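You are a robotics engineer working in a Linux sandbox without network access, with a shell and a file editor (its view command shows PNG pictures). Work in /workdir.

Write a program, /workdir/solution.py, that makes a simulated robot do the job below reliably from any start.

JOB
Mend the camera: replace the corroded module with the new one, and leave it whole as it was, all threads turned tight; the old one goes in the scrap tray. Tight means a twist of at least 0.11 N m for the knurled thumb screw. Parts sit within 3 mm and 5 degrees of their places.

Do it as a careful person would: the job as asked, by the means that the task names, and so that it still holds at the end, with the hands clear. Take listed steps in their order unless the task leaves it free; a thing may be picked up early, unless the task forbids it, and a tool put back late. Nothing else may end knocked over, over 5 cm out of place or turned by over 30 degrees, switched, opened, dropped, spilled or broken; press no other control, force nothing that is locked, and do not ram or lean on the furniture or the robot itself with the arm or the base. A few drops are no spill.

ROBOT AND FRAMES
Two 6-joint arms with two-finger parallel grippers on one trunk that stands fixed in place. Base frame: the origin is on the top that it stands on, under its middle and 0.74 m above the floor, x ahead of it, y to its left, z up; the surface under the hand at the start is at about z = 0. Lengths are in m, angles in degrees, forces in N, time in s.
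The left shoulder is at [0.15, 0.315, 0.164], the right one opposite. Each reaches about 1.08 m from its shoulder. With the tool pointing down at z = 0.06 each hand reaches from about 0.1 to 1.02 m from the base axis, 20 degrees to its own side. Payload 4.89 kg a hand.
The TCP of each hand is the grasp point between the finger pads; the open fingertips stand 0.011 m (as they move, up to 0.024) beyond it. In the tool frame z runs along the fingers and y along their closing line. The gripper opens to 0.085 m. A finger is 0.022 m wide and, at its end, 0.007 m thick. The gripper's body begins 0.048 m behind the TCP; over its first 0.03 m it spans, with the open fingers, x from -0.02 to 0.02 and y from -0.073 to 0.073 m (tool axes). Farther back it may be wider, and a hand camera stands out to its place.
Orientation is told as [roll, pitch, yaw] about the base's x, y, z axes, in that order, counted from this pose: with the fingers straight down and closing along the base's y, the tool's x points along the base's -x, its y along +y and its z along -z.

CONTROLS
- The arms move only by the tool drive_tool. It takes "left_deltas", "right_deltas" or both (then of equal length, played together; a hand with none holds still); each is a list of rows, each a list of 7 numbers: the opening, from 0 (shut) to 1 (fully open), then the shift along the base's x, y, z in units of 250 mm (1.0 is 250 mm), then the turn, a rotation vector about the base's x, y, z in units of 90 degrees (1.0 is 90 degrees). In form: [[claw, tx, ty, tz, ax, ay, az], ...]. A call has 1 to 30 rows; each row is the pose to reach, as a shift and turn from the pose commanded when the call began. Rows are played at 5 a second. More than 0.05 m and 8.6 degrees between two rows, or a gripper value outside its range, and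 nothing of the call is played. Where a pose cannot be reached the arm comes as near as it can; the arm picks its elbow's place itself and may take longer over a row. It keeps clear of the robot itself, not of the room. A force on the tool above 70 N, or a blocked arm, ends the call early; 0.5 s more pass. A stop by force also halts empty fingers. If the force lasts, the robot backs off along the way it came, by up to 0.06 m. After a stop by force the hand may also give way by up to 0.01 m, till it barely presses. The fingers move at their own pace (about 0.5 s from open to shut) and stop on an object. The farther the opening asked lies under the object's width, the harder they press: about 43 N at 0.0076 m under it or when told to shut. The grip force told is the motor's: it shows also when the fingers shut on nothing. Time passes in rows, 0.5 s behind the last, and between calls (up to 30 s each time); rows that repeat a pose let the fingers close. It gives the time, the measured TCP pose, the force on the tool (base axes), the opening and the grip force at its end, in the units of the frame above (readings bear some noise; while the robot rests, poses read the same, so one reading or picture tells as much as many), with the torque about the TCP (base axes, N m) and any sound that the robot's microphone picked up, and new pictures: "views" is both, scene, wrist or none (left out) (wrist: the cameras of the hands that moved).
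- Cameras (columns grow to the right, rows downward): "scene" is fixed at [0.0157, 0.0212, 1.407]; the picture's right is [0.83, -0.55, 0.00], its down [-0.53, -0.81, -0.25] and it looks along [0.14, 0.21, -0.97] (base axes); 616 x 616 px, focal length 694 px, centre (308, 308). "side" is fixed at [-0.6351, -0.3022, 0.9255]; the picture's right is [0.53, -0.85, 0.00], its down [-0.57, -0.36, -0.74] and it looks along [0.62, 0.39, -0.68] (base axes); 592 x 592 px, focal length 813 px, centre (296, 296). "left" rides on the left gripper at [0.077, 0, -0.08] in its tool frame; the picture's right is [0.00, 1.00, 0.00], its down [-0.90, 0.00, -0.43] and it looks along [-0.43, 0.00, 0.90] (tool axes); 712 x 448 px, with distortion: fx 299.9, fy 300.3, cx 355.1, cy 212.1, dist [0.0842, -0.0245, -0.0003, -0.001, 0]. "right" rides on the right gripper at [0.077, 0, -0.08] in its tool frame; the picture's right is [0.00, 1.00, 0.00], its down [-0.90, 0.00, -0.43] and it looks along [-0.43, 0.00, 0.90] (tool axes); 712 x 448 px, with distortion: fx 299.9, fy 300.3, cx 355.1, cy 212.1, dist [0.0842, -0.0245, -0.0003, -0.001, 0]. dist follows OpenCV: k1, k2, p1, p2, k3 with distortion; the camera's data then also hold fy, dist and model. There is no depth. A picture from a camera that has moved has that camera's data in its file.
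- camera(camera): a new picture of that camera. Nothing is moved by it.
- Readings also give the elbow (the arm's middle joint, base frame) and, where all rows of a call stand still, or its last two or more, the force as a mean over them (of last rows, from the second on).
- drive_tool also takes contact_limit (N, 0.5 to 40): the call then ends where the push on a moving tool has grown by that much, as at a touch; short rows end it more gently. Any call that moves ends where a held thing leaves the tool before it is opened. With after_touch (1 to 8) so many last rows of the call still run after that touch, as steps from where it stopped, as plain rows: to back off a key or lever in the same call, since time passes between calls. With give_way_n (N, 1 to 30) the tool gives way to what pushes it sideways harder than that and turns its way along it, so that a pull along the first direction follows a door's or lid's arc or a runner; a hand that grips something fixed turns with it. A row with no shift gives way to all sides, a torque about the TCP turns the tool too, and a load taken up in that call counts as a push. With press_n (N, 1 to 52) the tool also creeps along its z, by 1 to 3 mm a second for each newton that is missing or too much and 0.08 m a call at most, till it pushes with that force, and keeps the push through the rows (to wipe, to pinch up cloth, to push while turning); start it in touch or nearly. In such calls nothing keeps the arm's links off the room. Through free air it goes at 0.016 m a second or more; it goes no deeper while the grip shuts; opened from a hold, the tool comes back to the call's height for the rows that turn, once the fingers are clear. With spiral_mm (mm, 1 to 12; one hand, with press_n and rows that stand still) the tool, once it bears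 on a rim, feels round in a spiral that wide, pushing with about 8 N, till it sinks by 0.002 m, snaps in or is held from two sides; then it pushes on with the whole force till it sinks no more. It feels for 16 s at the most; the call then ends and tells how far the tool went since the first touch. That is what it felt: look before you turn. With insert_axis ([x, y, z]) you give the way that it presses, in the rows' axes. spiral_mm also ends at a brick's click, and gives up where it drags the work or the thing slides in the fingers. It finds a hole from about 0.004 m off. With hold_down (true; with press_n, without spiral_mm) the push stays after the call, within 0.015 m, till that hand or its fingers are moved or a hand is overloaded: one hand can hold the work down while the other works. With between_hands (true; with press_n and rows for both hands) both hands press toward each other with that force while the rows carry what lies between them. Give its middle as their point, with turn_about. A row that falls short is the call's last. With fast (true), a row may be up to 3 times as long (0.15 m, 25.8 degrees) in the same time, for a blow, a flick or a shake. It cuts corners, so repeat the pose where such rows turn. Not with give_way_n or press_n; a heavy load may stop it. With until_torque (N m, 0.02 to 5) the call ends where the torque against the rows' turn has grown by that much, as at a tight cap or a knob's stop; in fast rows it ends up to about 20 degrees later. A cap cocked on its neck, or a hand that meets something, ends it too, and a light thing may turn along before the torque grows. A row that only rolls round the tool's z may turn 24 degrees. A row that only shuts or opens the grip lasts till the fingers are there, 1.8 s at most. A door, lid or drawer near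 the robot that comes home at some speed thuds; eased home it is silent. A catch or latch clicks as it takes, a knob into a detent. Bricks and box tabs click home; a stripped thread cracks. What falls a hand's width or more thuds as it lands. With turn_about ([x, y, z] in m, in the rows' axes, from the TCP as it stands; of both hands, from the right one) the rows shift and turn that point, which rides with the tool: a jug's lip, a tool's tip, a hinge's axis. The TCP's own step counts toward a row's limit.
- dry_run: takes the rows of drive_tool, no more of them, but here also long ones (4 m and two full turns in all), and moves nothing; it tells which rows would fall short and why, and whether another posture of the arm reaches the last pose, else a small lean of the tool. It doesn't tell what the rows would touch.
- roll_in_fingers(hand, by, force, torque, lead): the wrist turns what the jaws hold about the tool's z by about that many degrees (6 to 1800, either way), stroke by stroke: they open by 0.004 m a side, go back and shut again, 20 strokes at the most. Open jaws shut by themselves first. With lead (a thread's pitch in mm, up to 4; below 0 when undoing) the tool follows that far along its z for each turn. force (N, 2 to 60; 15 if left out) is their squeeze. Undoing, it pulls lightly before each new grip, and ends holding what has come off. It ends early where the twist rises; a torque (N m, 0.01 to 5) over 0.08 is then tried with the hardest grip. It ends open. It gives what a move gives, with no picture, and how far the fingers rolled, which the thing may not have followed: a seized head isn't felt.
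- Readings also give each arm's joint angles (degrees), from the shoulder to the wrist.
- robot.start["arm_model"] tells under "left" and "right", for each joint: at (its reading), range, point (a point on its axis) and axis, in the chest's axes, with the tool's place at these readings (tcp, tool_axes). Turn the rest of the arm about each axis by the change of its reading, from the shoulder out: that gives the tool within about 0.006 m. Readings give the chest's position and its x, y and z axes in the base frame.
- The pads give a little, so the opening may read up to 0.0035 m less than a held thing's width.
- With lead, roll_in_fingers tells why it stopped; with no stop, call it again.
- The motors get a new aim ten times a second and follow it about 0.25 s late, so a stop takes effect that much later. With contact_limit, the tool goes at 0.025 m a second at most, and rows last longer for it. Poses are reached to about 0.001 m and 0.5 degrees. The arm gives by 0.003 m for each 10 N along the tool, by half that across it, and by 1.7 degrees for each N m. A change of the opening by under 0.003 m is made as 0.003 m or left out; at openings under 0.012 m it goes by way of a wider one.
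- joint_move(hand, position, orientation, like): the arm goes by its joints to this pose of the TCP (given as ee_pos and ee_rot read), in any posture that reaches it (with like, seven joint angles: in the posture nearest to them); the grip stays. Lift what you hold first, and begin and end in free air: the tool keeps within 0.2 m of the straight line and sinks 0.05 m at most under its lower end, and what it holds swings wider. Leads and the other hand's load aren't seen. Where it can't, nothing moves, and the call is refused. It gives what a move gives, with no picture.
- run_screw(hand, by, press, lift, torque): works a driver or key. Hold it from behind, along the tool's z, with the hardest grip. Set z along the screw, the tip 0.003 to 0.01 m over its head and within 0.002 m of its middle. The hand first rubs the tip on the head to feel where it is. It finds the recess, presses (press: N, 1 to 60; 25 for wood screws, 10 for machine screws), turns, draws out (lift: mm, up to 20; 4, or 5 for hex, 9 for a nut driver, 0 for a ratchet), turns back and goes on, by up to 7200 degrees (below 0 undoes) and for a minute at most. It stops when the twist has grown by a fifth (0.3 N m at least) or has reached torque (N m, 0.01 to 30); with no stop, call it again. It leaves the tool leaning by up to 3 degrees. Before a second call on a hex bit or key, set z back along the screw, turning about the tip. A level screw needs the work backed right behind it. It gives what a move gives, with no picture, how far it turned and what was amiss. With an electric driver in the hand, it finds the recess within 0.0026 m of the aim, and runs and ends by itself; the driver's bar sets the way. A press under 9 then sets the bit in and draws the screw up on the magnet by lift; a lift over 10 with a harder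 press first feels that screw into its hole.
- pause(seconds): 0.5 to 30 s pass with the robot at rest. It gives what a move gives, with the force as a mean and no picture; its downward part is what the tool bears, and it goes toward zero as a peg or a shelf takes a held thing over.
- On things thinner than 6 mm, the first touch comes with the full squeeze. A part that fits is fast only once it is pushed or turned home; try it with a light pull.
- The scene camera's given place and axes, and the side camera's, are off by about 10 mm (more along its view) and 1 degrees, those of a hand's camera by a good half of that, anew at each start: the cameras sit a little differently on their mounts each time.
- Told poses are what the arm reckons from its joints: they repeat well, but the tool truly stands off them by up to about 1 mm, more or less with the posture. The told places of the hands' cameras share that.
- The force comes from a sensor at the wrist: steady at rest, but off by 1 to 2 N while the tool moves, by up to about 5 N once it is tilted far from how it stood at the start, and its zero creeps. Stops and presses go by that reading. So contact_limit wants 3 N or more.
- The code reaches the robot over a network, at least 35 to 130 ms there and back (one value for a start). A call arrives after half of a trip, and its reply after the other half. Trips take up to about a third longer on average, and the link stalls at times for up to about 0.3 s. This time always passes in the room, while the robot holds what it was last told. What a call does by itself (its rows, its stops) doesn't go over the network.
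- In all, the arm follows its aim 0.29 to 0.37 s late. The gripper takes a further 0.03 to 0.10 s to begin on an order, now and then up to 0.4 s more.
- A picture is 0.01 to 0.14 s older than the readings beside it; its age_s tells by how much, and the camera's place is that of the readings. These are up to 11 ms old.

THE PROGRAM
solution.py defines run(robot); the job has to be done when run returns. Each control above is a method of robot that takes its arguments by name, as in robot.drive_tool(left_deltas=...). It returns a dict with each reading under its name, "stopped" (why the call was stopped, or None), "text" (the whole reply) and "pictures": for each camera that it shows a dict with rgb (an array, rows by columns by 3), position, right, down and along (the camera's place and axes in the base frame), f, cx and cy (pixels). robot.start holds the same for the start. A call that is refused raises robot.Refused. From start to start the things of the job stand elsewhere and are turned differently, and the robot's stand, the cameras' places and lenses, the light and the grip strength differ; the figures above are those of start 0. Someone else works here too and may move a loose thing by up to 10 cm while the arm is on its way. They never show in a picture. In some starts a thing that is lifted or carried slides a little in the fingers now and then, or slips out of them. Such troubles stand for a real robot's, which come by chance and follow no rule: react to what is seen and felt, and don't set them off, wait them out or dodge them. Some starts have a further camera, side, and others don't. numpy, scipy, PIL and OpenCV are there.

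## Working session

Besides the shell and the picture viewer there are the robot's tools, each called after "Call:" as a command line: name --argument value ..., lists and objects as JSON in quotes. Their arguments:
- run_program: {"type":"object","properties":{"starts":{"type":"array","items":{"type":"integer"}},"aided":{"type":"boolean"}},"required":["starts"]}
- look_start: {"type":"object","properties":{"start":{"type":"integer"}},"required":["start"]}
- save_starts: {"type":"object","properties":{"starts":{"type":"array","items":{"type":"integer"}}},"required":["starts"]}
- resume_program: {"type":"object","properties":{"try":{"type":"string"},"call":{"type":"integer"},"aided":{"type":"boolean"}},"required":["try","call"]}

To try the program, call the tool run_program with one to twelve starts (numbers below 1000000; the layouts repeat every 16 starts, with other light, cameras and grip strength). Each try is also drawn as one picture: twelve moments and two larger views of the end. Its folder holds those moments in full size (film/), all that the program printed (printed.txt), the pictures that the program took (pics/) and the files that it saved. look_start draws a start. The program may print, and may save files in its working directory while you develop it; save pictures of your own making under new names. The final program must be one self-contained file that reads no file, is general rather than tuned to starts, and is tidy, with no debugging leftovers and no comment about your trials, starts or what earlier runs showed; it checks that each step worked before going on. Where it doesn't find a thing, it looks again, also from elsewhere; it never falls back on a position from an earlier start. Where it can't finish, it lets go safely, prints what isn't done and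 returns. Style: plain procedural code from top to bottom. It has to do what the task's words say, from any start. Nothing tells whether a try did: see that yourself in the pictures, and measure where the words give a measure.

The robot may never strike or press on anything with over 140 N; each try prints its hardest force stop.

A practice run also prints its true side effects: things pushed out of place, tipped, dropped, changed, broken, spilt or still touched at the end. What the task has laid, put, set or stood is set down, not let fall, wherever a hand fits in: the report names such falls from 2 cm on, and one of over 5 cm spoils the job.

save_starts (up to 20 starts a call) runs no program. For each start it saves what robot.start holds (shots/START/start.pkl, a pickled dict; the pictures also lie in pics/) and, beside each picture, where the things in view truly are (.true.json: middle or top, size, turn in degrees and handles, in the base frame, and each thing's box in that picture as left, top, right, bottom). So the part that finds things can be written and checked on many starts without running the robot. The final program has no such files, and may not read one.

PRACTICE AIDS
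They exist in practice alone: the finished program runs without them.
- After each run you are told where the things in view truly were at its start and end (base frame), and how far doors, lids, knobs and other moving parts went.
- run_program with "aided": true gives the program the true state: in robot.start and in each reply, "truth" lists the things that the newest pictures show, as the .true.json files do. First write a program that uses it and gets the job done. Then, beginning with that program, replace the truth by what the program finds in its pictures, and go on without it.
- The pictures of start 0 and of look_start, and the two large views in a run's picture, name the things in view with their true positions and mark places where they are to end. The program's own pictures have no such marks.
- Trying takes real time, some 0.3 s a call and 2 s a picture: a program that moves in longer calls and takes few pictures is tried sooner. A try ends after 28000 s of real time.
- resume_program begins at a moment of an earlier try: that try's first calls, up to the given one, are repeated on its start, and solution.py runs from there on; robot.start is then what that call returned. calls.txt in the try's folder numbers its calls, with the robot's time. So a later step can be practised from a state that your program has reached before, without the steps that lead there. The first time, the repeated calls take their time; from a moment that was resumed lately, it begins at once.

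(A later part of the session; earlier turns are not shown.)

```bash
cd /workdir && sed -n 860,1210p dev/p3.py
```

```text
        return
    back = backdrop(view, (held.name,))
    back.known = ~back.hidden
    back.view = SimpleNamespace(**{**vars(view), 'told': inv(measured(S.hand)) @ view.told})
    free = (0, 1, 2, 4, 5) if held.name == 'cover' else (0, 1, 2, 4)
    fits = [refine([back], MODELS[held.name], held.in_tool, free)]
    for out, pitch in ((0, 0), (0, 10), (0, -10), (-0.006, 0), (0.006, 0), (0.012, 0), (0.018, 0)):
        slid = nudged(held.in_tool, (0, 0, out), (0, pitch, 0))
        fits.append(refine([back], MODELS[held.name], slid, free, reaches=(12, 6, 3, 2)))
    T, share = max(fits, key=lambda fit: fit[1] - 0.05 * (not close(fit[0], held.in_tool, 0.003, 4)))
    if share < 0.7:
        return
    if held.from_seat and close(T, held.in_tool, 0.003, 2.5):
        S.camera_errs[S.hand, held.name] = difference(T, held.in_tool)
    T = nudged(T, *S.camera_errs.get((S.hand, held.name), (STILL, STILL)))
    T[1, 3] = held.in_tool[1, 3]
    if finely and not held.traced or not close(T, held.in_tool, 0.003, 4):
        held.in_tool, held.traced = T, False


def carry_to(goals):
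    """Carry the held part to above the best of these goals (cost, pose). Gives that goal."""
    held = S.held
    grip, load = inv(held.in_tool), carried(held.name, held.in_tool)
    options = [(cost, [(nudged(goal @ grip, 0.005 * UP), held.width + 0.008, ()),
                       (raised(held.name, goal) @ grip, held.width, load)], goal) for cost, goal in goals]
    goal = choose(options, hands=[S.hand])[1]
    if goal is None:
        raise Trouble('there is no room to put down the %s as it is held' % held.name)
    go(raised(held.name, goal) @ grip)
    return goal


def height_over(goal):
    return held_pose()[2, 3] - goal[2, 3]


def let_go():
    held, S.last_seen[S.held.name] = S.held, held_pose()
    S.held = None
    set_fingers(held.width + 0.008)


def draw_back():
    straight(backed(S.aim[S.hand], HOVER))


def lower(goal, free_above):
    """Lower the held part toward the goal till it bears on something. Gives its height over the goal."""
    if height_over(goal) < free_above or shift_by((free_above - height_over(goal)) * UP, 0.005, contact_limit=6):
        shift_by(-(height_over(goal) + 0.008) * UP, 0.002, contact_limit=4)
    return height_over(goal)


def set_down(goal):
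    """Lower the held part onto the table or into the tray, and let go."""
    held, name = S.held, S.held.name
    if lower(goal, 0.018) > 0.018:
        S.bad_places.append(goal[:3, 3])
        raise Trouble('something is in the way under the %s' % name)
    let_go()
    draw_back()
    T = nudged(goal, (S.last_seen[name] - goal)[:3, 3] * (1, 1, 0))
    S.things[name] = levelled(name, T) if name in SCREWS else T
    if held.traced:
        S.traced[name] = held


def ease_in(goal, free_above, idle):
    """Lower the held part as far as it goes with a light push, giving way where it is pushed aside."""
    height = lower(goal, free_above)
    for _ in range(4):
        if height < 0.002:
            break
        aside = (force() - idle) * (1, 1, 0)
        shift_by(aside * min(GIVE, 0.001 / max(norm(aside), 0.1)) * (norm(aside) > 1.5))
        shift_by(-(height + 0.003) * UP, 0.002, contact_limit=8)
        before, height = height, height_over(goal)
        if before - height < 0.0007:
            break
    return height


def plug_in(goal, idle):
    """Push the held module down step by step, giving way sideways, and ease off. Gives its height over the goal."""
    for _ in range(30):
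        load, height = force() - idle, height_over(goal)
        if height < -0.002 or load[2] > (29 if S.snapped else 31 if height > 0.0048 else 45):
            break
        shift_by(load * (1, 1, 0) * GIVE / 3 - 0.0013 * UP)
    height = height_over(goal)
    shift_by(max((force() - idle)[2] - 4, 0) * GIVE * UP)
    return height


def is_fast(goal, idle):
    """Try the held module with a light pull."""
    for _ in range(8):
        pull = (idle - force())[2]
        if height_over(goal) > 0.0025:
            break
        if pull > 2.5:
            return True
        shift_by((min(pull + 15, 4) - pull) * GIVE * UP)
    return False


def press_module(goal):
    """Press the loose module home with the fingertips, one on either side of its lens."""
    width = 0.019
    tools = [backed(goal @ pose((0, 0, 0.0025), yaw) @ FINGERS_DOWN, fingertips(width)) for yaw in range(0, 360, 90)]
    tool = choose([(0, [(backed(T, HOVER), width, ()), (T, width, ()), (backed(T, -0.018), None, ())], T)
                   for T in tools], ('new module',), [S.hand])[1]
    if tool is None:
        raise Trouble('there is no room to press the new module')
    go(backed(tool, HOVER), width)
    idle = force()
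    straight(tool, 0.003, contact_limit=6)
    for _ in range(20):
        height = (measured(S.hand) - tool)[2, 3]
        if not -0.002 < height < 0.008 or (force() - idle)[2] > (25 if S.snapped else 50):
            break
        shift_by(-0.0013 * UP)
    draw_back()
    if not (S.snapped and abs(height) < 0.002):
        S.things['new module'] = nudged(goal @ pose(yaw=90), 0.006 * UP)
        raise Trouble('the plug of the new module does not go home')


def press_cover():
    """Press the cover home with the open fingertips, and feel that it lies flat on the base."""
    for push in (8, 16):
        shift_by(-0.014 * UP, 0.001, contact_limit=push)
        if apply(measured(S.hand), (0, 0, fingertips(opening())))[2] < SEATS['cover'] + 0.008 + 0.002:
            return
    raise Trouble('the cover does not lie flat on the base')


def work_in(goal, idle):
    """Lower the held part into its seat, trying round about on each ledge that it catches on. True if it is down."""
    name, ledge = S.held.name, np.inf
    height = ease_in(goal, 0.022 if name in ('ring', *SCREWS) else 0.015, idle)
    while True:
        if name in MODULES and height < 0.0075:
            height = plug_in(goal, idle)
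        if height < (0.007 if name in SCREWS else 0.002):
            return True
        if height < ledge - 0.008:
            pecks = list(1.5 * PECKS[:6] if name in MODULES else PECKS if ledge == np.inf else PECKS[:6])
            centre, ledge = S.aim[S.hand], height
        if not pecks:
            return False
        S.rocked |= name == 'shroud' and (height > 0.01 or norm(pecks[0]) > 0.002)
        shift_by(0.003 * UP)
        straight(nudged(centre, pecks.pop(0) + (S.aim[S.hand] - centre)[2, 3] * UP))
        height = ease_in(goal, 0.1, idle)


def put_in(goal):
    """Put the held part into its seat, and let go."""
    name, idle, S.snapped = S.held.name, force(), False
    if not work_in(goal, idle) or (name in MODULES and S.snapped and not is_fast(goal, idle)):
        if name in MODULES:  # its plug, which is hard to see, may stand crosswise
            S.held.in_tool = S.held.in_tool @ pose(yaw=90)
        raise Trouble('the %s does not go into its place' % name)
    if name == 'ring':  # pressing it down sets the module level on its plug
        S.rocked = not follow([nudged(S.aim[S.hand], -depth * UP) for depth in (0.002, 0.004, *[0.006] * 5, 0)])
    let_go()
    if name == 'cover':
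        press_cover()
    draw_back()
    if name in MODULES and not S.snapped:  # it has slid in the fingers
        press_module(goal)
    S.things[name] = goal


def in_tray():
    """True if the old module lies in the tray."""
    corners = corners_of('old module', inv(S.things['tray']) @ S.things['old module'])
    return (np.abs(corners[:, :2]) < (0.066, 0.051)).all() and corners[:, 2].min() < 0.01


def shift_part(name, grip, goal, target):
    """Take the part from the pose above it, bring it to the goal, and see that it is there."""
    pick(name, grip)
    if target == 'seat' and name == 'cover':
        check_hold(photo(), True)
    carry_to([(0, goal)])
    view, before = photo(), held_pose()
    check_hold(view, target == 'seat' and name in ROUND)
    if target == 'tray':
        if not sight('tray', view):
            lose('tray')
            raise Trouble('the tray is not where it was')
        if norm((S.things['tray'] - goal)[:2, 3]) > 0.01:
            goal = carry_to(tray_goals(goal))
    if not close(before, held_pose(), 0.0002, 0.2):
        carry_to([(0, goal)])
    (put_in if target == 'seat' else set_down)(goal)
    back = backdrop(photo(), (name,))
    back.known = ~back.hidden
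    like, T = fitted(name, back, S.things[name], 0.002)
    if like < SURE - 0.1 or not close(T, S.things[name], 0.004 if target == 'seat' else 0.01, 15):
        lose(name)
        if not examine(name, T[:3, 3]):
            S.things[name] = S.last_seen[name]


def unmoved(name):
    """True if a picture from the pose above a part shows it where it was noted."""
    start = S.things[name]
    if not (sight(name, photo()) and close(start, S.things[name], 0.008, 10)):
        lose(name)
    return name in S.things


def bring(name, where):
    """Bring a part to its 'seat', into the 'tray' or onto the 'table'."""
    doubted = []
    for _ in range(8):
        if where == 'tray':
            look_again('tray')
        if not seated(name):
            look_again(name)
        if where == 'tray' and in_tray():
            return
        if where == 'seat' and name in SCREWS and seated(name):
            return
        if name in SCREWS and seated(name) and S.undone[name] < THREAD:
            undo_screw(name)
        move = plan(name, where)
        if move is None:
            rake(name)
            continue
        hand, grip, goal, target = move
        known = hand in S.mount
        take_over(hand)
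        if not known:
            continue
        start = S.things[name]
        go(backed(start @ grip.tool, HOVER), open_for(grip.width))
        seen_twice = any(close(start, T, 0.005, 181) for T in doubted)
        if steady(name, start) and not (seated(name) or seen_twice or unmoved(name)):
            doubted.append(start)
            continue
        shift_part(name, grip, goal, target)
        if target == where and (seated(name) if where == 'seat' else where == 'table' or in_tray()):
            return
    raise Trouble('the %s could not be brought to the %s' % (name, where))


def fit_shroud():
    """Fit the shroud. Where that may have rocked the module, take it off again and fit the ring anew."""
    for _ in range(3):
        if S.rocked:
            if seated('shroud'):
                bring('shroud', 'table')
            bring('ring', 'seat')
        bring('shroud', 'seat')
        if not S.rocked:
            return


def recover():
    """After a mishap: lay down what the hand holds, and lift the hand clear."""
    S.rocked = True
    for _ in range(3):
        try:
            if S.held:
                name, T, S.held.traced = S.held.name, held_pose(), False
                shift_by((raised(name, T) - T)[2, 3] * UP)
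                check_hold(photo(), False)
                rests = [T, S.last_seen[name]]
                if name in SCREWS:
                    rests = [pose(pitch=-90) @ pose(yaw=90 - np.degrees(np.arctan2(*S.held.in_tool[1, 1::-1])) + side)
                             for side in (0, 180)]
                goals = [goal for rest in rests
                         for goal in free_places(name, nudged(rest, (T - rest)[:3, 3]), range(0, 360, 30))]
                set_down(carry_to(goals))
        except Trouble as trouble:
            print('Mishap:', trouble)
    if S.held:
        name, S.last_seen[S.held.name], S.held = S.held.name, held_pose(), None
        shift_by(-(corners_of(name, S.last_seen[name])[:, 2].min() + 0.01) * UP, 0.004, contact_limit=4)
    set_fingers(min(max(opening() + 0.008, S.width[S.hand]), OPEN))
    shift_by(max(0.15 - S.aim[S.hand][2, 3], 0) * UP)


# ---------------------------------------------------------------- the job

def begin(robot):
    S.robot, S.reply, S.random = robot, robot.start, np.random.default_rng(0)

    # The arms: where they stand, what they were last told, where they have been and where they wait.
    chest = np.array(S.reply['chest axes']).T
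    S.base = {hand: S.reply['chest position'] + chest @ S.reply['arm_model'][hand]['point'][0] for hand in SIDES}
    S.aim, S.width = {hand: measured(hand) for hand in SIDES}, {hand: OPEN for hand in SIDES}
    S.trail, S.parked = {hand: [] for hand in SIDES}, {}
    S.hand, S.held = 'left', None

    # The things: where they are or were last, and by how many degrees each screw is undone.
    S.things, S.last_seen, S.undone = {'stand': np.eye(4)}, {}, {name: 0 for name in SCREWS}

    # The parts that lie just as a hand has brought them from their seats, each with how it was held.
    S.traced = {}

    # What each hand has found out about its camera, and where it saw and felt the board.
    S.mount, S.camera_errs, S.boards, S.felt = {}, {}, {}, {}

    # What has gone wrong, whether the plug has been heard to snap in, and whether the module may be off level.
    S.bad_places, S.bad_grips, S.snapped, S.rocked = [], [], False, False
    S.first_views = [view_of(picture, camera) for camera, picture in S.reply['pictures'].items()]


def attempt(action, *arguments):
    """Do a step, with a few more tries after a mishap."""
    S.caution, S.rakes_left, S.dead_ends = 0, 4, {hand: [] for hand in SIDES}
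    for _ in range(8):
        try:
            return action(*arguments)
        except (Trouble, ValueError, cv2.error) as trouble:
            print('Mishap:', trouble)
            recover()
    raise Trouble('a step keeps failing')


def job():
    """The steps, each as its name, a function and that function's arguments."""
    steps = [('find the camera', find_bench)]
    steps += [('find the %s' % name, look_again, name) for name in ('new module', 'tray')]
    steps += [('take off the %s' % name, bring, name, 'table') for name in (*SCREWS, 'cover', 'shroud', 'ring')]
    steps += [('scrap the old module', bring, 'old module', 'tray')]
    steps += [('fit the %s' % name, bring, name, 'seat') for name in ('new module', 'ring')]
    steps += [('fit the shroud', fit_shroud)]
    steps += [('fit the %s' % name, bring, name, 'seat') for name in ('cover', *SCREWS)]
    steps += [('tighten the %s' % name, tighten_screw, name) for name in reversed(SCREWS)]
    steps += [('see that the old module is still in the tray', bring, 'old module', 'tray')]
    return steps


def run(robot):
    begin(robot)
    steps = job()
    while steps:
        try:
            attempt(*steps[0][1:])
        except Trouble as trouble:
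            print('Stopped: %s. Not done: %s.' % (trouble, '; '.join(step[0] for step in steps)))
            return
        print('Done:', steps.pop(0)[0])
    print('The camera is mended.')
```

```bash
cd /workdir && cat dev/p1.py
```

```text
"""Mend the dome camera: open it, scrap the corroded module, plug in the new one, close it up.

Poses are 4 x 4 matrices in the base frame, lengths are in m (in mm where things are described),
angles in degrees. Every thing is described by a few solids, which serve both to find it in
pictures and to keep the arms off it.
"""
from itertools import islice, product
from types import SimpleNamespace

import cv2
import numpy as np
from numpy.linalg import inv, norm
from scipy.optimize import least_squares
from scipy.spatial.transform import Rotation

S = SimpleNamespace()  # all that is known of the robot and the bench; see begin
UP = np.array([0.0, 0.0, 1.0])


class Trouble(Exception):
    """A step did not work."""


# ---------------------------------------------------------------- poses

def pose(xyz=(0, 0, 0), yaw=0, pitch=0, roll=0):
    T = np.eye(4)
    T[:3, :3] = Rotation.from_euler('xyz', (roll, pitch, yaw), degrees=True).as_matrix()
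    T[:3, 3] = xyz
    return T


def apply(T, points):
    return np.asarray(points) @ T[:3, :3].T + T[:3, 3]


def nudged(T, shift=(0, 0, 0), turn=(0, 0, 0)):
    """T, shifted and turned (a rotation vector) about its own origin, in the base's axes."""
    T = T.copy()
    T[:3, :3] = Rotation.from_rotvec(turn, degrees=True).as_matrix() @ T[:3, :3]
    T[:3, 3] += shift
    return T


def difference(A, B):
    """The shift and the turn that lead from A to B."""
    return B[:3, 3] - A[:3, 3], Rotation.from_matrix(B[:3, :3] @ A[:3, :3].T).as_rotvec(degrees=True)


def close(A, B, distance, angle):
    shift, turn = difference(A, B)
    return norm(shift) < distance and norm(turn) < angle


def yaw_of(T):
    return np.degrees(np.arctan2(T[1, 0], T[0, 0]))


def wrapped(angle, period=360):
    return (angle + period / 2) % period - period / 2


def backed(tool, distance):
    tool = tool.copy()
    tool[:3, 3] -= distance * tool[:3, 2]
    return tool


FINGERS_DOWN = pose(pitch=180)


# ---------------------------------------------------------------- the things

def solid(colour, length, width, low, high, x=0, y=0, corner=0, edge=None, frame=np.eye(4)):
    """An upright box with rounded corners. edge: its 'rim' or its 'outline' shows crisply."""
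    half, corner = np.array([length, width, high - low]) / 2000, corner / 1000
    place = frame @ pose(np.array([x, y, (low + high) / 2]) / 1000)
    arc = np.radians(np.linspace(0, 90, 11 if corner else 1))
    quarter = half[:2] - corner + corner * np.c_[np.cos(arc), np.sin(arc)]
    rim = np.unique(np.vstack([quarter * (i, j) for i in (1, -1) for j in (1, -1)]).round(7), axis=0)
    points = apply(place, np.vstack([np.c_[rim, np.full(len(rim), z)] for z in (half[2], -half[2])]))
    edge = {None: None, 'rim': points[:len(rim)], 'outline': points}[edge]
    return SimpleNamespace(colour=colour, half=half, corner=corner, place=place, points=points, edge=edge)


def disc(colour, diameter, low, high, **more):
    return solid(colour, diameter, diameter, low, high, corner=diameter / 2, **more)


def tapered(colour, *profile):
    """A round solid with these (diameter, height) from the bottom up."""
    whole = disc(colour, profile[0][0], profile[0][1], profile[-1][1])
    whole.points = whole.edge = np.vstack([disc(colour, size, z, z, edge='rim').edge for size, z in profile])
    return whole


def placed(solids, T):
    return [SimpleNamespace(**{**vars(s), 'place': T @ s.place, 'points': apply(T, s.points),
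                               'edge': None if s.edge is None else apply(T, s.edge)}) for s in solids]


def module(colour):
    return [solid('any', 17.5, 7.5, -21, -15), solid('green', 30, 30, -15, -13, edge='outline'),
            solid(colour, 30, 30, -13, 2.5, edge='outline'), disc('dark', 13, 2.5, 21, edge='outline')]


SCREWS = {'left thumb screw': -0.062, 'right thumb screw': 0.062}
HEAD, PITCH, THREAD = 0.016, 0.0007, 6.3 * 360
MODELS = {
    'table': [solid('table', 1460, 880, -40, 0, y=135)],
    'wall': [solid(None, 4000, 200, -700, 2000, y=690), solid(None, 4000, 260, 750, 2000, y=460)],  # with its shelf
    'board': [solid('wood', 200, 130, 0, 12, edge='rim'),
              solid('white', 156, 90, 12, 34, corner=40, edge='rim'), disc(None, 54, 33, 34.5),
              disc(None, 7, 34, 41, x=-40, y=27), disc(None, 7, 34, 41, x=40, y=-27),
              solid('any', 17, 14, 12, 30, y=51), solid(None, 16, 42, 0, 24, x=3, y=80, corner=7),
              solid(None, 64, 12, 0, 7, frame=pose((0.036, 0.106, 0), 18))]
             + [disc('any', 13, 12, 15, x=x, y=y) for x in (-88, 88) for y in (-53, 53)],
    'holders': [solid('wood', 100, 34, 0, 18, x=-210, y=-33), solid('any', 146, 24, 0, 5, x=-210, y=-33),
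                solid('dark', 50, 40, 0, 12, x=190, y=-33), solid('any', 96, 24, 0, 5, x=190, y=-33)],
    **{name: [disc('metal', 16, 4, 15, edge='outline'), disc('any', 8.5, 0, 4), disc('any', 4, -14, 0, edge='outline')]
       for name in SCREWS},
    'cover': [solid('white', 156, 90, 0, 8, corner=40, edge='rim'),
              disc(None, 58, 8, 35), disc(None, 55, 35, 46), disc(None, 42, 46, 55),
              disc(None, 6.6, 8, 8.1, x=-40, y=27, edge='rim'), disc(None, 6.6, 8, 8.1, x=40, y=-27, edge='rim')],
    'shroud': [tapered('dark', (50, 0), (50, 22), (45.5, 36)), disc('hollow', 40.5, 36, 36.1, edge='rim'),
               disc('hollow', 45, -0.1, 0, edge='rim')],
    'ring': [disc('green', 38, 0, 9.6, edge='outline'), disc(None, 33, 9.6, 9.7),
             disc(None, 14.8, 9.7, 9.8, edge='rim'), disc(None, 14.8, -0.1, 0, edge='rim')],
    'old module': module('rust'),
    'new module': module('metal'),
    'tray': [solid('red', 130, 100, 0, 4, corner=6)]
            + [solid('red', 3, 100, 0, 25, x=x) for x in (-63.5, 63.5)]
            + [solid('red', 130, 3, 0, 25, y=y) for y in (-48.5, 48.5)],
    'leaflet': [solid('any', 420, 2, 0, 297, frame=pose((0, -0.0965, 0), roll=-26.8)),
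                solid('any', 420, 2, 0, 272, frame=pose((0, 0.0965, 0), roll=12.6))],
    'unseen': [solid(None, 1200, 460, 0, 265, y=360)],
    'stand': [disc(None, 100, 0, 45), solid(None, 190, 56, 45, 102, x=-35),
              disc(None, 38, 0, 900, frame=pose((-0.006, 0, 0.1), pitch=-12.4)),
              disc(None, 152, 0, 100, x=60, y=420), disc(None, 152, 0, 100, x=60, y=-420)],
}
MODULES, ROUND = ('old module', 'new module'), ('shroud', 'ring', *SCREWS)
BERTH = {'table': 0.0005, 'wall': 0.03, 'leaflet': 0.008, 'unseen': 0.01, 'stand': 0.008}
SEATS = {'cover': 0.034, 'shroud': 0.028, 'ring': 0.048, 'old module': 0.045, 'new module': 0.045,
         **{name: 0.042 for name in SCREWS}}


def corners_of(name, T):
    return apply(T, np.vstack([s.points for s in MODELS[name]]))


def seat(name):
    rise = PITCH * np.clip(S.undone.get(name, 0), 0, THREAD) / 360
    return S.things['board'] @ pose((SCREWS.get(name, 0), 0, SEATS[name] + rise))


def seated(name):
    return name in SEATS and name in S.things and close(S.things[name], seat(name), 0.003, 181)


# ---------------------------------------------------------------- the arms

SIDES = {'left': 1, 'right': -1}
UPPER_ARM, FOREARM, OFFSET, WRIST = 0.425, 0.392, 0.134, (0.127, 0.1, 0.242)
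JOINT_RANGE = np.array([(-166, 166), (-91, 108), (8, 161), (-62, 269), (-166, 166), (-172, 172)])
OWN_BERTHS = (0.028, 0.022, 0.033)
FLANGE = np.array([(*apply(pose(yaw=turn), (0.075, 0, -0.11)), 0.036) for turn in range(0, 360, 15)])
OPEN = 0.085


def other(hand):
    return 'right' if hand == 'left' else 'left'


def measured(hand):
    roll, pitch, yaw = S.reply[hand + '_ee_rot']
    return pose(S.reply[hand + '_ee_pos'], yaw, pitch, roll) @ FINGERS_DOWN


def forward(hand, joints):
    """The tool's pose, and the links as (start, end, radius), from the foot out."""
    q1, q2, q4, q5, q6, q7 = np.radians(joints)
    s = SIDES[hand]
    out, aside = np.array([np.cos(q1), -s * np.sin(q1), 0]), np.array([-np.sin(q1), -s * np.cos(q1), 0])
    base = S.base[hand]
    elbow = base + UPPER_ARM * (np.sin(q2) * out + np.cos(q2) * UP)
    first = elbow + FOREARM * (np.sin(q2 + q4) * out + np.cos(q2 + q4) * UP) + (OFFSET - WRIST[0]) * aside
    second = first + WRIST[0] * aside
    axis = np.cos(q2 + q4 - q5) * out - np.sin(q2 + q4 - q5) * UP
    third = second + WRIST[1] * axis
    z = np.cos(q6) * aside + s * np.sin(q6) * np.cross(axis, aside)
    x = -np.cos(q7) * axis - s * np.sin(q7) * np.cross(axis, z)
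    T = np.eye(4)
    T[:3] = np.c_[x, np.cross(z, x), z, third + WRIST[2] * z]
    return T, [(base - 0.1 * UP, base, 0.062), (base, base + 0.15 * aside, 0.062),
               (base + 0.138 * aside, elbow + 0.138 * aside, 0.054), (elbow + 0.15 * aside, elbow, 0.062),
               (elbow, first, 0.042), (first - 0.015 * aside, second, 0.045),
               (second - 0.015 * axis, third, 0.045), (third - 0.015 * z, third + 0.11 * z, 0.041)]


def inverse(hand, T):
    """The joint angles for this pose of the tool, in the arm's present posture, or None."""
    mirror = np.array([1, SIDES[hand], 1])
    x, z = T[:3, 0] * mirror, T[:3, 2] * mirror
    wrist = (T[:3, 3] - S.base[hand]) * mirror - WRIST[2] * z
    if norm(wrist[:2]) < OFFSET + 0.02:
        return None
    heading = np.arctan2(wrist[1], wrist[0]) + np.arcsin(OFFSET / norm(wrist[:2]))
    out, aside = np.array([np.cos(heading), np.sin(heading), 0]), np.array([np.sin(heading), -np.cos(heading), 0])
    square = np.cross(aside, z)
    if norm(square) < 0.25:
        return None
    axis = np.sign(S.reply[hand + '_joint angles'][5]) * square / norm(square)
    u, v = (wrist - WRIST[1] * axis) @ out, wrist[2] - WRIST[1] * axis[2]
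    bend = (u * u + v * v - UPPER_ARM ** 2 - FOREARM ** 2) / (2 * UPPER_ARM * FOREARM)
    if abs(bend) > 1:
        return None
    q4 = np.arccos(bend)
    q2 = np.arctan2(u, v) - np.arctan2(FOREARM * np.sin(q4), UPPER_ARM + FOREARM * bend)
    joints = np.degrees([-heading, q2, q4, q2 + q4 + np.arctan2(axis[2], axis @ out),
                         np.arctan2(square @ axis, aside @ z), np.arctan2(-x @ np.cross(axis, z), -x @ axis)])
    joints[0], joints[3] = wrapped(joints[0]), wrapped(joints[3] - 105) + 105
    return joints if ((joints > JOINT_RANGE[:, 0]) & (joints < JOINT_RANGE[:, 1])).all() else None


def joints_now(hand):
    joints = inverse(hand, measured(hand))
    return np.delete(S.reply[hand + '_joint angles'], 2) if joints is None else joints


def fingertips(width):
    """How far the fingertips stand beyond the TCP at this opening."""
    return np.sqrt(0.057 ** 2 - (width / 2 - 0.0055) ** 2) - 0.0324


def hand_balls(width):
    """The gripper with its camera as balls (x, y, z, radius) in the tool's frame."""
    tip, half = fingertips(width), width / 2
    finger = [(x, half + 0.0035 + 0.0005 * k, tip - 0.0035 - 0.006 * k, 0.0035 + 0.0005 * k)
              for x in (-0.0075, 0, 0.0075) for k in range(6)]
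    finger += [(x, half + 0.013 + (0.045 - 0.7 * half) * k, tip - 0.046 - (0.024 + tip) * k, 0.013)
               for x in (-0.008, 0.008) for k in (0, 0.33, 0.66, 1)]
    body = [(0, y, z, 0.022) for y in (-0.025, 0, 0.025) for z in (-0.068, -0.088)]
    body += [(0, 0, -0.115, 0.039), (-0.038, 0, -0.088, 0.022), (-0.038, 0, -0.106, 0.022),
             (0.083, 0, -0.094, 0.02), (0.055, 0, -0.108, 0.01)]
    return np.vstack([finger, np.array(finger) * (1, -1, 1, 1), body])


def balls_along(start, end, radius):
    count = int(norm(np.subtract(end, start)) / max(0.6 * radius, 0.012)) + 2
    return np.c_[np.linspace(start, end, count), np.full(count, radius)]


def arm_balls(hand, joints, width, load=()):
    """Balls for each link and, last, for the gripper with its load."""
    T, links = forward(hand, joints)
    gripper = np.vstack([hand_balls(width), *load])
    return [balls_along(*link) for link in links] + [np.c_[apply(T, gripper[:, :3]), gripper[:, 3]]]


def carried(name, in_tool):
    points = np.vstack([apply(in_tool, s.points[::1 + len(s.points) // 20]) for s in MODELS[name]])
    return [np.c_[points, np.full(len(points), 0.001)]]


# ---------------------------------------------------------------- keeping clear

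def surroundings(hand, skip=()):
    """What this hand has to keep off. An arm that is still at work counts as parked."""
    names = [name for name in S.things if name not in skip]
    solids = [s for name in names for s in MODELS[name]]
    idle = other(hand)
    joints = joints_now(idle) if hand == S.hand else S.parked[idle]
    return SimpleNamespace(
        frames=np.array([inv(S.things[name] @ s.place)[:3] for name in names for s in MODELS[name]]),
        cores=np.array([s.half - (s.corner, s.corner, 0) for s in solids])[:, :, None],
        corners=np.array([s.corner for s in solids])[:, None],
        starts=np.cumsum([0] + [len(MODELS[name]) for name in names[:-1]]),
        berths=np.array([BERTH.get(name, 0) for name in names]),
        arm=np.vstack(arm_balls(idle, joints, OPEN)))


def distances(room, balls):
    """The distance of each ball from each thing, less the berth that the thing is given."""
    over = np.abs(room.frames[:, :, :3] @ balls[:, :3].T + room.frames[:, :, 3:]) - room.cores
    flat = np.hypot(*np.maximum(over[:, :2], 0).swapaxes(0, 1)) + np.minimum(over[:, :2].max(1), 0) - room.corners
    gap = np.hypot(np.maximum(flat, 0), np.maximum(over[:, 2], 0)) + np.minimum(np.maximum(flat, over[:, 2]), 0)
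    return np.minimum.reduceat(gap - balls[:, 3], room.starts) - room.berths[:, None]


def apart(first, second):
    squares = (first[:, :3] ** 2).sum(1)[:, None] + (second[:, :3] ** 2).sum(1) - 2 * first[:, :3] @ second[:, :3].T
    return (np.sqrt(np.abs(squares)) - first[:, 3:] - second[:, 3]).min()


def gaps(room, hand, joints, width, load=()):
    """The room left to each thing, to the other arm and to the arm itself."""
    links = arm_balls(hand, joints, width, load)
    moving, outer = np.vstack(links[2:]), np.vstack(links[5:])
    own = min(apart(links[8][:len(links[8]) - sum(map(len, load))], FLANGE + (*S.base[hand], 0)),
              *(apart(outer, links[k]) - berth for k, berth in enumerate(OWN_BERTHS)))
    return np.r_[distances(room, moving).min(1), apart(moving, room.arm) - 0.035 - S.caution, own - S.caution,
                 apart(links[8], links[4]) - 0.013]


def crowding(room, hand, T, width, load=()):
    """0 where the arm has plenty of room in this pose, more where it has little, inf where it has none.

    With no opening given, the pose is only aimed at, to push, and only the robot itself can be in its way.
    """
    joints = inverse(hand, T)
    if joints is None or any(norm(T[:3, 3] - place) < 0.08 for place in S.dead_ends[hand]):
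        return np.inf
    left = gaps(room, hand, joints, width, load) if width else gaps(room, hand, joints, OPEN / 2)[-3:]
    return np.exp(-left / 0.012).sum() if left.min() > 0 else np.inf


def choose(options, skip=(), hands=None, most=60):
    """The first hand that can do any of the options (cost, checks, result), its best result and what that costs.

    The checks are (pose, opening, load) for each pose that the hand has to take.
    """
    options = sorted(options, key=lambda option: option[0])
    for hand in hands or S.hands:
        room, now, known, found = surroundings(hand, skip), joints_now(hand), {}, []
        for cost, checks, result in options:
            for T, width, load in checks:
                key = (T.round(6).tobytes(), width, len(load))
                if key not in known:
                    known[key] = crowding(room, hand, T, width, load)
                cost += known[key]
                if cost == np.inf:
                    break
            else:
                way = np.array([now] + [inverse(hand, check[0]) for check in checks])
                found.append((cost + np.abs(np.diff(way, axis=0)).max(1).sum() / 400, result))
                if len(found) == most:
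                    break
        if found:
            cost, result = min(found, key=lambda entry: entry[0])
            return hand, result, cost
    return None, None, np.inf


def between(hand, start, end):
    """Joint angles on the straight way from start to end, about 1 cm and 3 degrees apart."""
    reach = norm(forward(hand, start)[0][:3, 3] - forward(hand, end)[0][:3, 3])
    return np.linspace(start, end, int(max(reach / 0.01, np.abs(end - start).max() / 3)) + 2)


def detours(hand, start, end, clear):
    """Ways from start to end that may be clear: over the top, back as the arm came, then by trees of random stops."""
    yield [start, end]
    for height in np.arange(0.02, 0.13, 0.02):
        above = [inverse(hand, nudged(forward(hand, joints)[0], height * UP)) for joints in (start, end)]
        if all(joints is not None for joints in above):
            yield [start, *above, end]
    trees = [[start]], [[end]]
    for stop in S.trail[hand][:-13:-1]:
        if clear(trees[0][-1][-1], stop):
            trees[0].append(trees[0][-1] + [stop])
            yield trees[0][-1] + [end]
    for attempt in range(4000):
        own, far = trees[attempt % 2], trees[1 - attempt % 2]
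        branch = own[S.random.integers(len(own))]
        T, size = forward(hand, branch[-1])[0], S.random.uniform(0.1, 1)
        upright = np.degrees(np.cross(T[:3, 2], -UP)) * S.random.uniform()
        stop = inverse(hand, nudged(T, size * S.random.normal((0, 0, 0.04), 0.1),
                                    size * (upright + S.random.normal(0, 50) * UP)))
        if stop is not None and clear(branch[-1], stop):
            own.append(branch + [stop])
            way = own[-1] + min(far, key=lambda branch: norm((branch[-1] - stop) * (1, 1, 1, 0.5, 0.5, 0.1)))[::-1]
            yield way[::-1] if attempt % 2 else way


def route(hand, start, end, width, load):
    """Stops in joint space, with a clear straight way from each to the next."""
    room, known = surroundings(hand), {}
    need = np.minimum.reduce([gaps(room, hand, joints, width, load) for joints in (start, end)])
    need = np.minimum(need - 0.002, 0.008)

    def clear(first, second):
        key = frozenset((first.tobytes(), second.tobytes()))
        if key not in known:
            way = S.random.permutation(between(hand, first, second))
            known[key] = all((gaps(room, hand, joints, width, load) > need).all() for joints in way)
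        return known[key]

    for way in detours(hand, start, end, clear):
        if all(map(clear, way, way[1:])):
            stops = [0]
            while stops[-1] < len(way) - 1:
                stops.append(next(k for k in range(len(way) - 1, 0, -1) if clear(way[stops[-1]], way[k])))
            return [way[k] for k in stops]
    place = forward(hand, end)[0][:3, 3]
    if 'board' in S.things and norm((place - S.things['board'][:3, 3])[:2]) > 0.15:
        S.dead_ends[hand].append(place)
    raise Trouble('there is no clear way for the %s arm' % hand)
```

```bash
cd /workdir && cat dev/p2.py
```

```text
# ---------------------------------------------------------------- seeing

# Ranges of brightness, blueness and greenness (logarithms), counted from the table's colour.
RANGES = {'table': ((-1.3, 0.7), (-0.15, 0.3), (-0.15, 0.15)),
          'wood': ((-1.3, 1.2), (-1.4, -0.52), (-0.1, 0.4)),
          'white': ((-0.3, 3), (-0.58, -0.17), (-0.16, 0.16)),
          'cream': ((-1.5, 3), (-0.8, -0.3), (0.04, 0.3)),
          'dark': ((-4, -0.2), (-0.6, -0.17), (-0.2, 0.2)),
          'metal': ((-4, 3), (-0.55, -0.11), (-0.2, 0.2)),
          'green': ((-4, 3), (-0.7, 0.3), (0.17, 4)),
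          'red': ((-4, 3), (-4, -0.5), (-4, -0.3)),
          'rust': ((-4, 1), (-4, -0.5), (-0.3, 0.4)),
          'hollow': None, 'any': None, None: None}
COLOURS = list(RANGES)
TABLE, UNKNOWN = COLOURS.index('table'), COLOURS.index(None)
FLAT, UPRIGHT, FREE = (0, 1, 5), (0, 1, 2, 5), (0, 1, 2, 3, 4, 5)
MAP_SIDE, MAP_CELL = 241, 0.005


def view_of(picture, camera):
    """A picture without its distortion, with how well each pixel suits each colour."""
    K = np.array([[picture['f'], 0, picture['cx']], [0, picture.get('fy', picture['f']), picture['cy']], [0, 0, 1]])
    height, width = picture['rgb'].shape[:2]
    u, v = cv2.initUndistortRectifyMap(K, np.array(picture.get('dist', np.zeros(5)), float), None, K,
                                       (width, height), cv2.CV_32FC1)
    told = np.eye(4)
    told[:3, :3] = Rotation.from_matrix(np.c_[picture['right'], picture['down'], picture['along']]).as_matrix()
    told[:3, 3] = picture['position']
    arms = [arm_balls(hand, joints_now(hand), S.reply[hand + '_gripper_width']) for hand in SIDES]
    view = SimpleNamespace(camera=camera, told=told, K=K, arms=np.vstack(arms[0] + arms[1]),
                           rgb=cv2.remap(picture['rgb'].astype(np.float32), u, v, cv2.INTER_LINEAR),
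                           blank=(u < 1) | (v < 1) | (u > width - 2) | (v > height - 2))
    traits = traits_of(view)
    view.suits = np.zeros((len(COLOURS), height, width), np.float16)
    for k, colour in enumerate(COLOURS[:-3]):
        inside = [np.minimum(trait - low, high - trait) for trait, (low, high) in zip(traits, RANGES[colour])]
        view.suits[k] = np.clip(0.5 + np.minimum.reduce(inside) / 0.08, 0, 1)
    view.suits[COLOURS.index('hollow')] = view.suits[[COLOURS.index('dark'), COLOURS.index('green')]].max(0)
    view.suits[COLOURS.index('any')] = 1 - view.suits[TABLE]
    return view


def traits_of(view):
    """Each pixel's brightness, blueness and greenness, counted from those of the table, the bluest large area."""
    red, green, blue = cv2.split(np.log(cv2.GaussianBlur(view.rgb, (0, 0), 0.7) + 8))
    traits = np.array([(red + green + blue) / 3, blue - red, 2 * green - red - blue])
    samples = traits[:, (expected(view)[0] == TABLE) & (traits[0] > 3.6)]
    normal = np.array([4.7, 0.3, 0])
    if samples.shape[1] > 3000:
        normal[1] = np.percentile(samples[1], 85, method='nearest')
        for _ in range(2):
            normal = np.median(samples[:, np.abs(samples[1] - normal[1]) < 0.13], axis=1)
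    traits -= normal[:, None, None]
    traits[1] -= np.clip((-0.7 - traits[0]) / 0.6, 0, 1) * np.maximum(traits[1] + 0.3, 0)  # near black counts as grey
    return traits


def eye(view):
    return view.told @ S.mount.get(view.camera, np.eye(4))


def pixels(view, points):
    """The pixels of points that are given in the camera's frame."""
    return (points / points[:, 2:]) @ view.K[:2].T


def at_height(view, pixel, z):
    camera = eye(view)
    ray = camera[:3, :3] @ inv(view.K) @ (*pixel, 1)
    return camera[:3, 3] + ray * (z - camera[2, 3]) / min(ray[2], -1e-3)


def hull(view, points):
    return cv2.convexHull(pixels(view, points).astype(np.float32))[:, 0]


def top_face(metal, T):
    """The corners of the face that points up, or None for a lying roller. Upright faces of metal mirror the table."""
    if metal.corner and abs(T[2, 2]) < 0.7:
        return None
    return metal.points[np.argsort(apply(T, metal.points)[:, 2])[len(metal.points) // 2:]]


def paint(view, solids, T, margin=None):
    """Which solid shows at each pixel (-1: none), and the part of the picture that this covers."""
    to_camera = inv(eye(view)) @ T
    height, outlines = inv(to_camera)[2, 3], []
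    for k in sorted(range(len(solids)), key=lambda k: -abs(solids[k].place[2, 3] - height)):
        points = apply(to_camera, solids[k].points)
        ahead = points[:, 2] > 0.02
        if not ahead.all():
            a, b = points[ahead][:, None], points[~ahead][None]
            cuts = a + (b - a) * (a[..., 2:] - 0.02) / (a[..., 2:] - b[..., 2:])
            points = np.vstack([points[ahead], cuts.reshape(-1, 3)])
        if solids[k].colour == 'metal' and ahead.all():
            top = top_face(solids[k], T)
            if top is None:
                near_end = min(np.split(points, 2), key=lambda end: norm(end.mean(0)))
                outlines += [(k, hull(view, points)), (len(solids), hull(view, near_end))]
            else:
                outlines += [(len(solids), hull(view, points)), (k, hull(view, apply(to_camera, top)))]
        elif len(points):
            outlines.append((k, hull(view, points)))
    low, high = np.zeros(2, int), np.array(view.blank.shape[::-1])
    if margin is not None and outlines:
        corners = np.vstack([outline for _, outline in outlines])
        low = np.clip(corners.min(0) - margin, 0, high - 1).astype(int)
        high = np.clip(corners.max(0) + margin + 1, low + 1, high).astype(int)
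    shown = np.full((high - low)[::-1], -1, np.int16)
    for k, outline in outlines:
        cv2.fillConvexPoly(shown, np.round((outline - low) * 16).astype(np.int32), k, shift=4)
    return shown, (slice(low[1], high[1]), slice(low[0], high[0]))


def colours_of(solids):
    return np.array([COLOURS.index(s.colour) for s in solids] + [UNKNOWN])


def expected(view, skip=()):
    """The colour that each pixel should have without the skipped things, and where the arms hide them."""
    colour = np.full(view.blank.shape, UNKNOWN if 'table' in S.things else TABLE)
    names = [name for name in S.things if name not in (*skip, 'wall', 'unseen')]
    for name in sorted(names, key=lambda name: corners_of(name, S.things[name])[:, 2].max() - 0.02 * (name in MODULES)):
        shown, _ = paint(view, MODELS[name], S.things[name])
        colour = np.where(shown < 0, colour, colours_of(MODELS[name])[shown])
    hidden = view.blank.astype(np.uint8)
    centres = apply(inv(eye(view)), view.arms[:, :3])
    for centre, radius in zip(centres, view.arms[:, 3] + 0.002):
        if centre[2] > 1.3 * radius + 0.01:
            middle = tuple(int(x) for x in pixels(view, centre[None])[0])
            cv2.circle(hidden, middle, int(view.K[0, 0] * radius * norm(centre) / centre[2] ** 2) + 1, 1, -1)
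    if S.held and S.held.name not in skip:
        shown, _ = paint(view, MODELS[S.held.name], measured(S.hand) @ S.held.in_tool)
        hidden |= cv2.dilate((shown >= 0).astype(np.uint8), np.ones((9, 9)))
    return np.where(hidden > 0, UNKNOWN, colour), hidden > 0


def backdrop(view, skip=()):
    """What the picture should show without the skipped things, and how well it does."""
    colour, hidden = expected(view, skip)
    known = colour != UNKNOWN
    usual = np.take_along_axis(view.suits, colour[None], 0)[0].astype(np.float32)
    return SimpleNamespace(view=view, colour=colour, hidden=hidden, known=known, usual=usual,
                           strange=(1 - usual) * known)


def gain(back, solids, T):
    """How many more pixels are explained with the thing at T than without it."""
    shown, box = paint(back.view, solids, T, 0)
    step = 1 + int(np.sqrt(shown.size) / 110)
    box = tuple(slice(side.start, side.stop, step) for side in box)
    colour = colours_of(solids)[shown[::step, ::step]]
    own = np.take_along_axis(back.view.suits[(slice(None), *box)], colour[None], 0)[0]
    return ((own - back.usual[box]) * (back.known[box] & (colour != UNKNOWN))).sum() * step ** 2


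def likeness(back, solids, T):
    """Near 1 where the thing shows at T in its colours, with nothing unexplained around it."""
    shown, box = paint(back.view, solids, T, 12)
    colour, covered = colours_of(solids)[shown], (shown >= 0).astype(np.uint8)
    seen, whole = (colour != UNKNOWN) & back.known[box], (colour != UNKNOWN).sum()
    if seen.sum() < np.clip(0.3 * whole, 30, 4000):
        return 0
    own = np.take_along_axis(back.view.suits[(slice(None), *box)], colour[None], 0)[0]
    around = cv2.distanceTransform(1 - covered, cv2.DIST_L2, 3)
    around = (around > 1.5) & (around < np.clip(0.15 * np.sqrt(covered.sum()), 4, 12)) & back.known[box]
    corners = pixels(back.view, apply(inv(eye(back.view)) @ T, np.vstack([s.points for s in solids])))
    in_sight = ((corners > 0) & (corners < back.known.shape[::-1])).all(1).mean() * seen.sum() / whole
    spill = back.strange[box][around].sum() / (around.sum() + 1)
    return (own[seen].astype(float).mean() - spill) * min(0.4 + in_sight, 1)


def stirred(T, free, amounts):
    """T, changed in its free directions: shifts in m, turns in radians."""
    change = np.zeros(6)
    change[list(free)] = amounts
    return nudged(T, change[:3], np.degrees(change[3:]))


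def climb(backs, solids, T, free, step, rounds=4):
    """The pose near T that explains the most, sought in steps that get smaller."""
    size = max(np.abs(s.points).max() for s in solids)
    best = sum(gain(back, solids, T) for back in backs)
    for _ in range(rounds):
        moves = np.diag([step if axis < 3 else min(step / size, 0.3) for axis in free])
        for _ in range(12):
            before = best
            for move in (*moves, *-moves):
                trial = stirred(T, free, move)
                value = sum(gain(back, solids, trial) for back in backs)
                if value > best:
                    best, T = value, trial
            if best == before:
                break
        step /= 2
    return best, T


def edge_marks(back, solids, T, reach):
    """Points on the thing's edges, with the pixel, the normal and the strength of the edge seen near each."""
    view, to_camera = back.view, inv(eye(back.view)) @ T
    shown, _ = paint(view, solids, T)
    points, normals, owners = [], [], []
    for k, s in enumerate(solids):
        top = top_face(s, T) if s.colour == 'metal' else None
        edge = s.edge if top is None else top
        if edge is not None and apply(to_camera, edge)[:, 2].min() > 0.02:
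            flat = pixels(view, apply(to_camera, edge))
            order = cv2.convexHull(flat.astype(np.float32), returnPoints=False)[:, 0]
            for a, b in zip(order, np.roll(order, -1)):
                run = flat[b] - flat[a]
                for share in np.arange(S.random.uniform(0, 3), min(norm(run), 2000), 3) / norm(run):
                    points.append(edge[a] + share * (edge[b] - edge[a]))
                    normals.append(np.array([run[1], -run[0]]) / norm(run))
                    owners.append(k)
    points, normals = np.reshape(points, (-1, 3)), np.reshape(normals, (-1, 2))
    flat = pixels(view, apply(to_camera, points))
    size = np.array(shown.shape[::-1])
    inner, outer = (np.clip(np.round(flat + k * normals), 0, size - 1).astype(int).T[::-1] for k in (-1.5, reach))
    keep = (shown[tuple(inner)] == owners) & ~back.hidden[tuple(inner)] & ~back.hidden[tuple(outer)]
    keep &= ((flat > reach + 2) & (flat < size - reach - 3)).all(1)
    points, normals, flat = points[keep], normals[keep], flat[keep]
    if not keep.any():
        return points, flat, normals, np.zeros(0)
    offsets = np.arange(-reach - 1, reach + 1.1, 0.5)
    line = flat[:, None] + offsets[:, None] * normals[:, None]
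    profile = sum(cv2.remap(view.rgb, (line + k * normals[:, None, ::-1] * (1, -1)).astype(np.float32), None,
                            cv2.INTER_CUBIC) for k in (-1, 0, 1)) / 3
    slope = norm(profile[:, 2:] - profile[:, :-2], axis=2)
    peak = 1 + (slope * np.exp(-0.5 * (offsets[1:-1] / reach) ** 2))[:, 1:-1].argmax(1)
    left, top, right = (slope[np.arange(len(peak)), peak + k] for k in (-1, 0, 1))
    offset = offsets[1 + peak] + np.clip(0.25 * (right - left) / np.maximum(2 * top - left - right, 1e-3), -0.5, 0.5)
    return points, flat + offset[:, None] * normals, normals, np.clip(top / 10 - 0.3, 0, 1)


def refine(backs, solids, T, free, guesses=None, reaches=(4, 2.5, 2)):
    """Fit the thing's edges; gives its pose and the share of them that fit.

    With guesses, one rough pose for each picture, the camera's seat on its mount is fitted too.
    """
    camera, share = backs[0].view.camera, 0
    for turn, reach in enumerate(reaches):
        starts = guesses if guesses and turn == 0 else [T] * len(backs)
        marks = [edge_marks(back, solids, start, reach) for back, start in zip(backs, starts)]
        strengths = np.concatenate([mark[3] for mark in marks])
        if strengths.sum() < 12:
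            return T, 0
        mount = S.mount.get(camera, np.eye(4))

        def misses(x):
            thing = stirred(T, free, x[:len(free)])
            fixed = stirred(mount, FREE, x[len(free):]) if guesses else mount
            return np.concatenate([
                ((pixels(back.view, apply(inv(back.view.told @ fixed) @ thing, points)) - flat) * normals).sum(1)
                for back, (points, flat, normals, _) in zip(backs, marks)])

        x = np.zeros(len(free) + (6 if guesses else 0))
        for scale in (30, 2, 0.6) if guesses else (1.5, 0.6):
            x = least_squares(lambda x: np.r_[misses(x) * strengths, 20 * x], x, loss='cauchy', f_scale=scale,
                              x_scale=0.001, max_nfev=25).x
        share = (strengths * (np.abs(misses(x)) < 1.2)).sum() / len(strengths)
        T = stirred(T, free, x[:len(free)])
        if guesses:
            S.mount[camera] = stirred(mount, FREE, x[len(free):])
    return T, share


def middle_of(solids):
    """The middle of what shows of a thing."""
    shown = [s for s in solids if s.colour]
    return np.average([s.place[:3, 3] for s in shown], 0, [np.sort(s.half)[1:].prod() for s in shown])


def detect(back, solids, rests, most=4):
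    """Where a thing may rest on the table in one of these attitudes, as (likeness, pose), the likeliest first."""
    view = back.view
    own = view.suits[[k for k in colours_of(solids) if k != UNKNOWN]].max(0)
    mask = cv2.morphologyEx((own * back.strange > 0.5).astype(np.uint8), cv2.MORPH_CLOSE, np.ones((3, 3)))
    _, _, stats, middles = cv2.connectedComponentsWithStats(cv2.morphologyEx(mask, cv2.MORPH_OPEN, np.ones((3, 3))))
    seeds = []
    for area, middle in zip(stats[1:, cv2.CC_STAT_AREA], middles[1:]):
        starts = []
        for rest in rests:
            centre = apply(rest, middle_of(solids))
            place = at_height(view, middle, centre[2])
            starts.append(nudged(rest, (place - centre) * (1, 1, 0)))
        whole = (paint(view, solids, starts[0], 0)[0] >= 0).sum()
        if norm(place[:2]) < 1.2 and whole > 60 and 0.12 < area / whole < 4:
            values = [gain(back, solids, T) for T in starts]
            seeds.append((max(values) / whole, [starts[k] for k in np.argsort(values)[::-1][:5]]))
    step, found = 0.2 * max(np.abs(s.points).max() for s in solids), []
    for _, starts in sorted(seeds, key=lambda seed: -seed[0])[:most]:
        _, T = max((climb([back], solids, T, FLAT, step, 2) for T in starts), key=lambda result: result[0])
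        _, T = climb([back], solids, T, FLAT, step / 2, 5)
        found.append((likeness(back, solids, T), T))
    return sorted(found, key=lambda entry: -entry[0])


def gathered(backs, solids, point, most=3):
    """The places near this point where the pictures agree on something unexplained in the thing's colours."""
    steps = np.arange(-0.12, 0.121, 0.006)
    grid = np.stack(np.meshgrid(point[0] + steps, point[1] + steps, np.arange(0.005, 0.09, 0.008)), -1).reshape(-1, 3)
    size, votes = np.median(np.ptp(np.vstack([s.points for s in solids]), axis=0)), np.zeros(len(grid))
    for back in backs:
        own = back.view.suits[[k for k in colours_of(solids) if k != UNKNOWN]].max(0) * (1 - back.usual) * back.known
        camera = inv(eye(back.view))
        blur = 0.35 * size * back.view.K[0, 0] / apply(camera, point)[2]
        own = cv2.GaussianBlur(own.astype(np.float32), (0, 0), blur)
        spots = np.clip(np.round(pixels(back.view, apply(camera, grid))), 0, np.array(own.shape[::-1]) - 1).astype(int)
        votes += np.sqrt(own[spots[:, 1], spots[:, 0]])
    places = []
    while len(places) < most and votes.max() > 0.25 * len(backs):
        places.append(grid[votes.argmax()])
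        votes[norm(grid - places[-1], axis=1) < 0.8 * size] = 0
    return places


def fit_freely(backs, solids, starts, free):
    """The pose that explains the pictures best, from the best of these starts, and how surely (0 to 1)."""
    starts = sorted(starts, key=lambda T: -sum(gain(back, solids, T) for back in backs))[:6]
    found = []
    for _, T in sorted((climb(backs, solids, T, free, 0.006, 2) for T in starts), key=lambda result: -result[0])[:3]:
        _, T = climb(backs, solids, T, free, 0.002, 2)
        found.append(judged(backs, solids, T, free))
    return max(found, key=lambda entry: entry[0])


def judged(backs, solids, T, free=FREE):
    """How surely the thing is near T, and its pose. Bare metal has to fit both by its colour and by its edges."""
    T, share = refine(backs, solids, T, free, reaches=(6, 3, 2))
    like = np.median([likeness(back, solids, T) for back in backs])
    if solids[0].colour == 'metal':
        return min(like, share + 0.1), T
    return (like + share) / 2 if any(s.edge is not None for s in solids) else like, T


def map_points():
    """The cells of the map of the table, which is centred under the robot."""
    steps = (np.arange(MAP_SIDE) - MAP_SIDE // 2) * MAP_CELL
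    x, y = np.meshgrid(steps, steps, indexing='ij')
    return np.c_[x.ravel(), y.ravel(), np.zeros(x.size)] + S.map_centre


def update_map(back):
    """Note which cells of the table this picture shows bare (1) or covered by something unknown (-1)."""
    points = apply(inv(eye(back.view)), map_points())
    flat = np.round(pixels(back.view, points)).astype(int)
    cells = np.flatnonzero((points[:, 2] > 0.05) & ((flat >= 0) & (flat < back.known.shape[::-1])).all(1))
    spots = flat[cells, 1], flat[cells, 0]
    table = cv2.erode((back.colour == TABLE).astype(np.uint8), np.ones((9, 9)))[spots] > 0
    S.map[cells[table]] = np.where(cv2.blur(back.usual, (3, 3))[spots][table] > 0.4, 1, -1)
```

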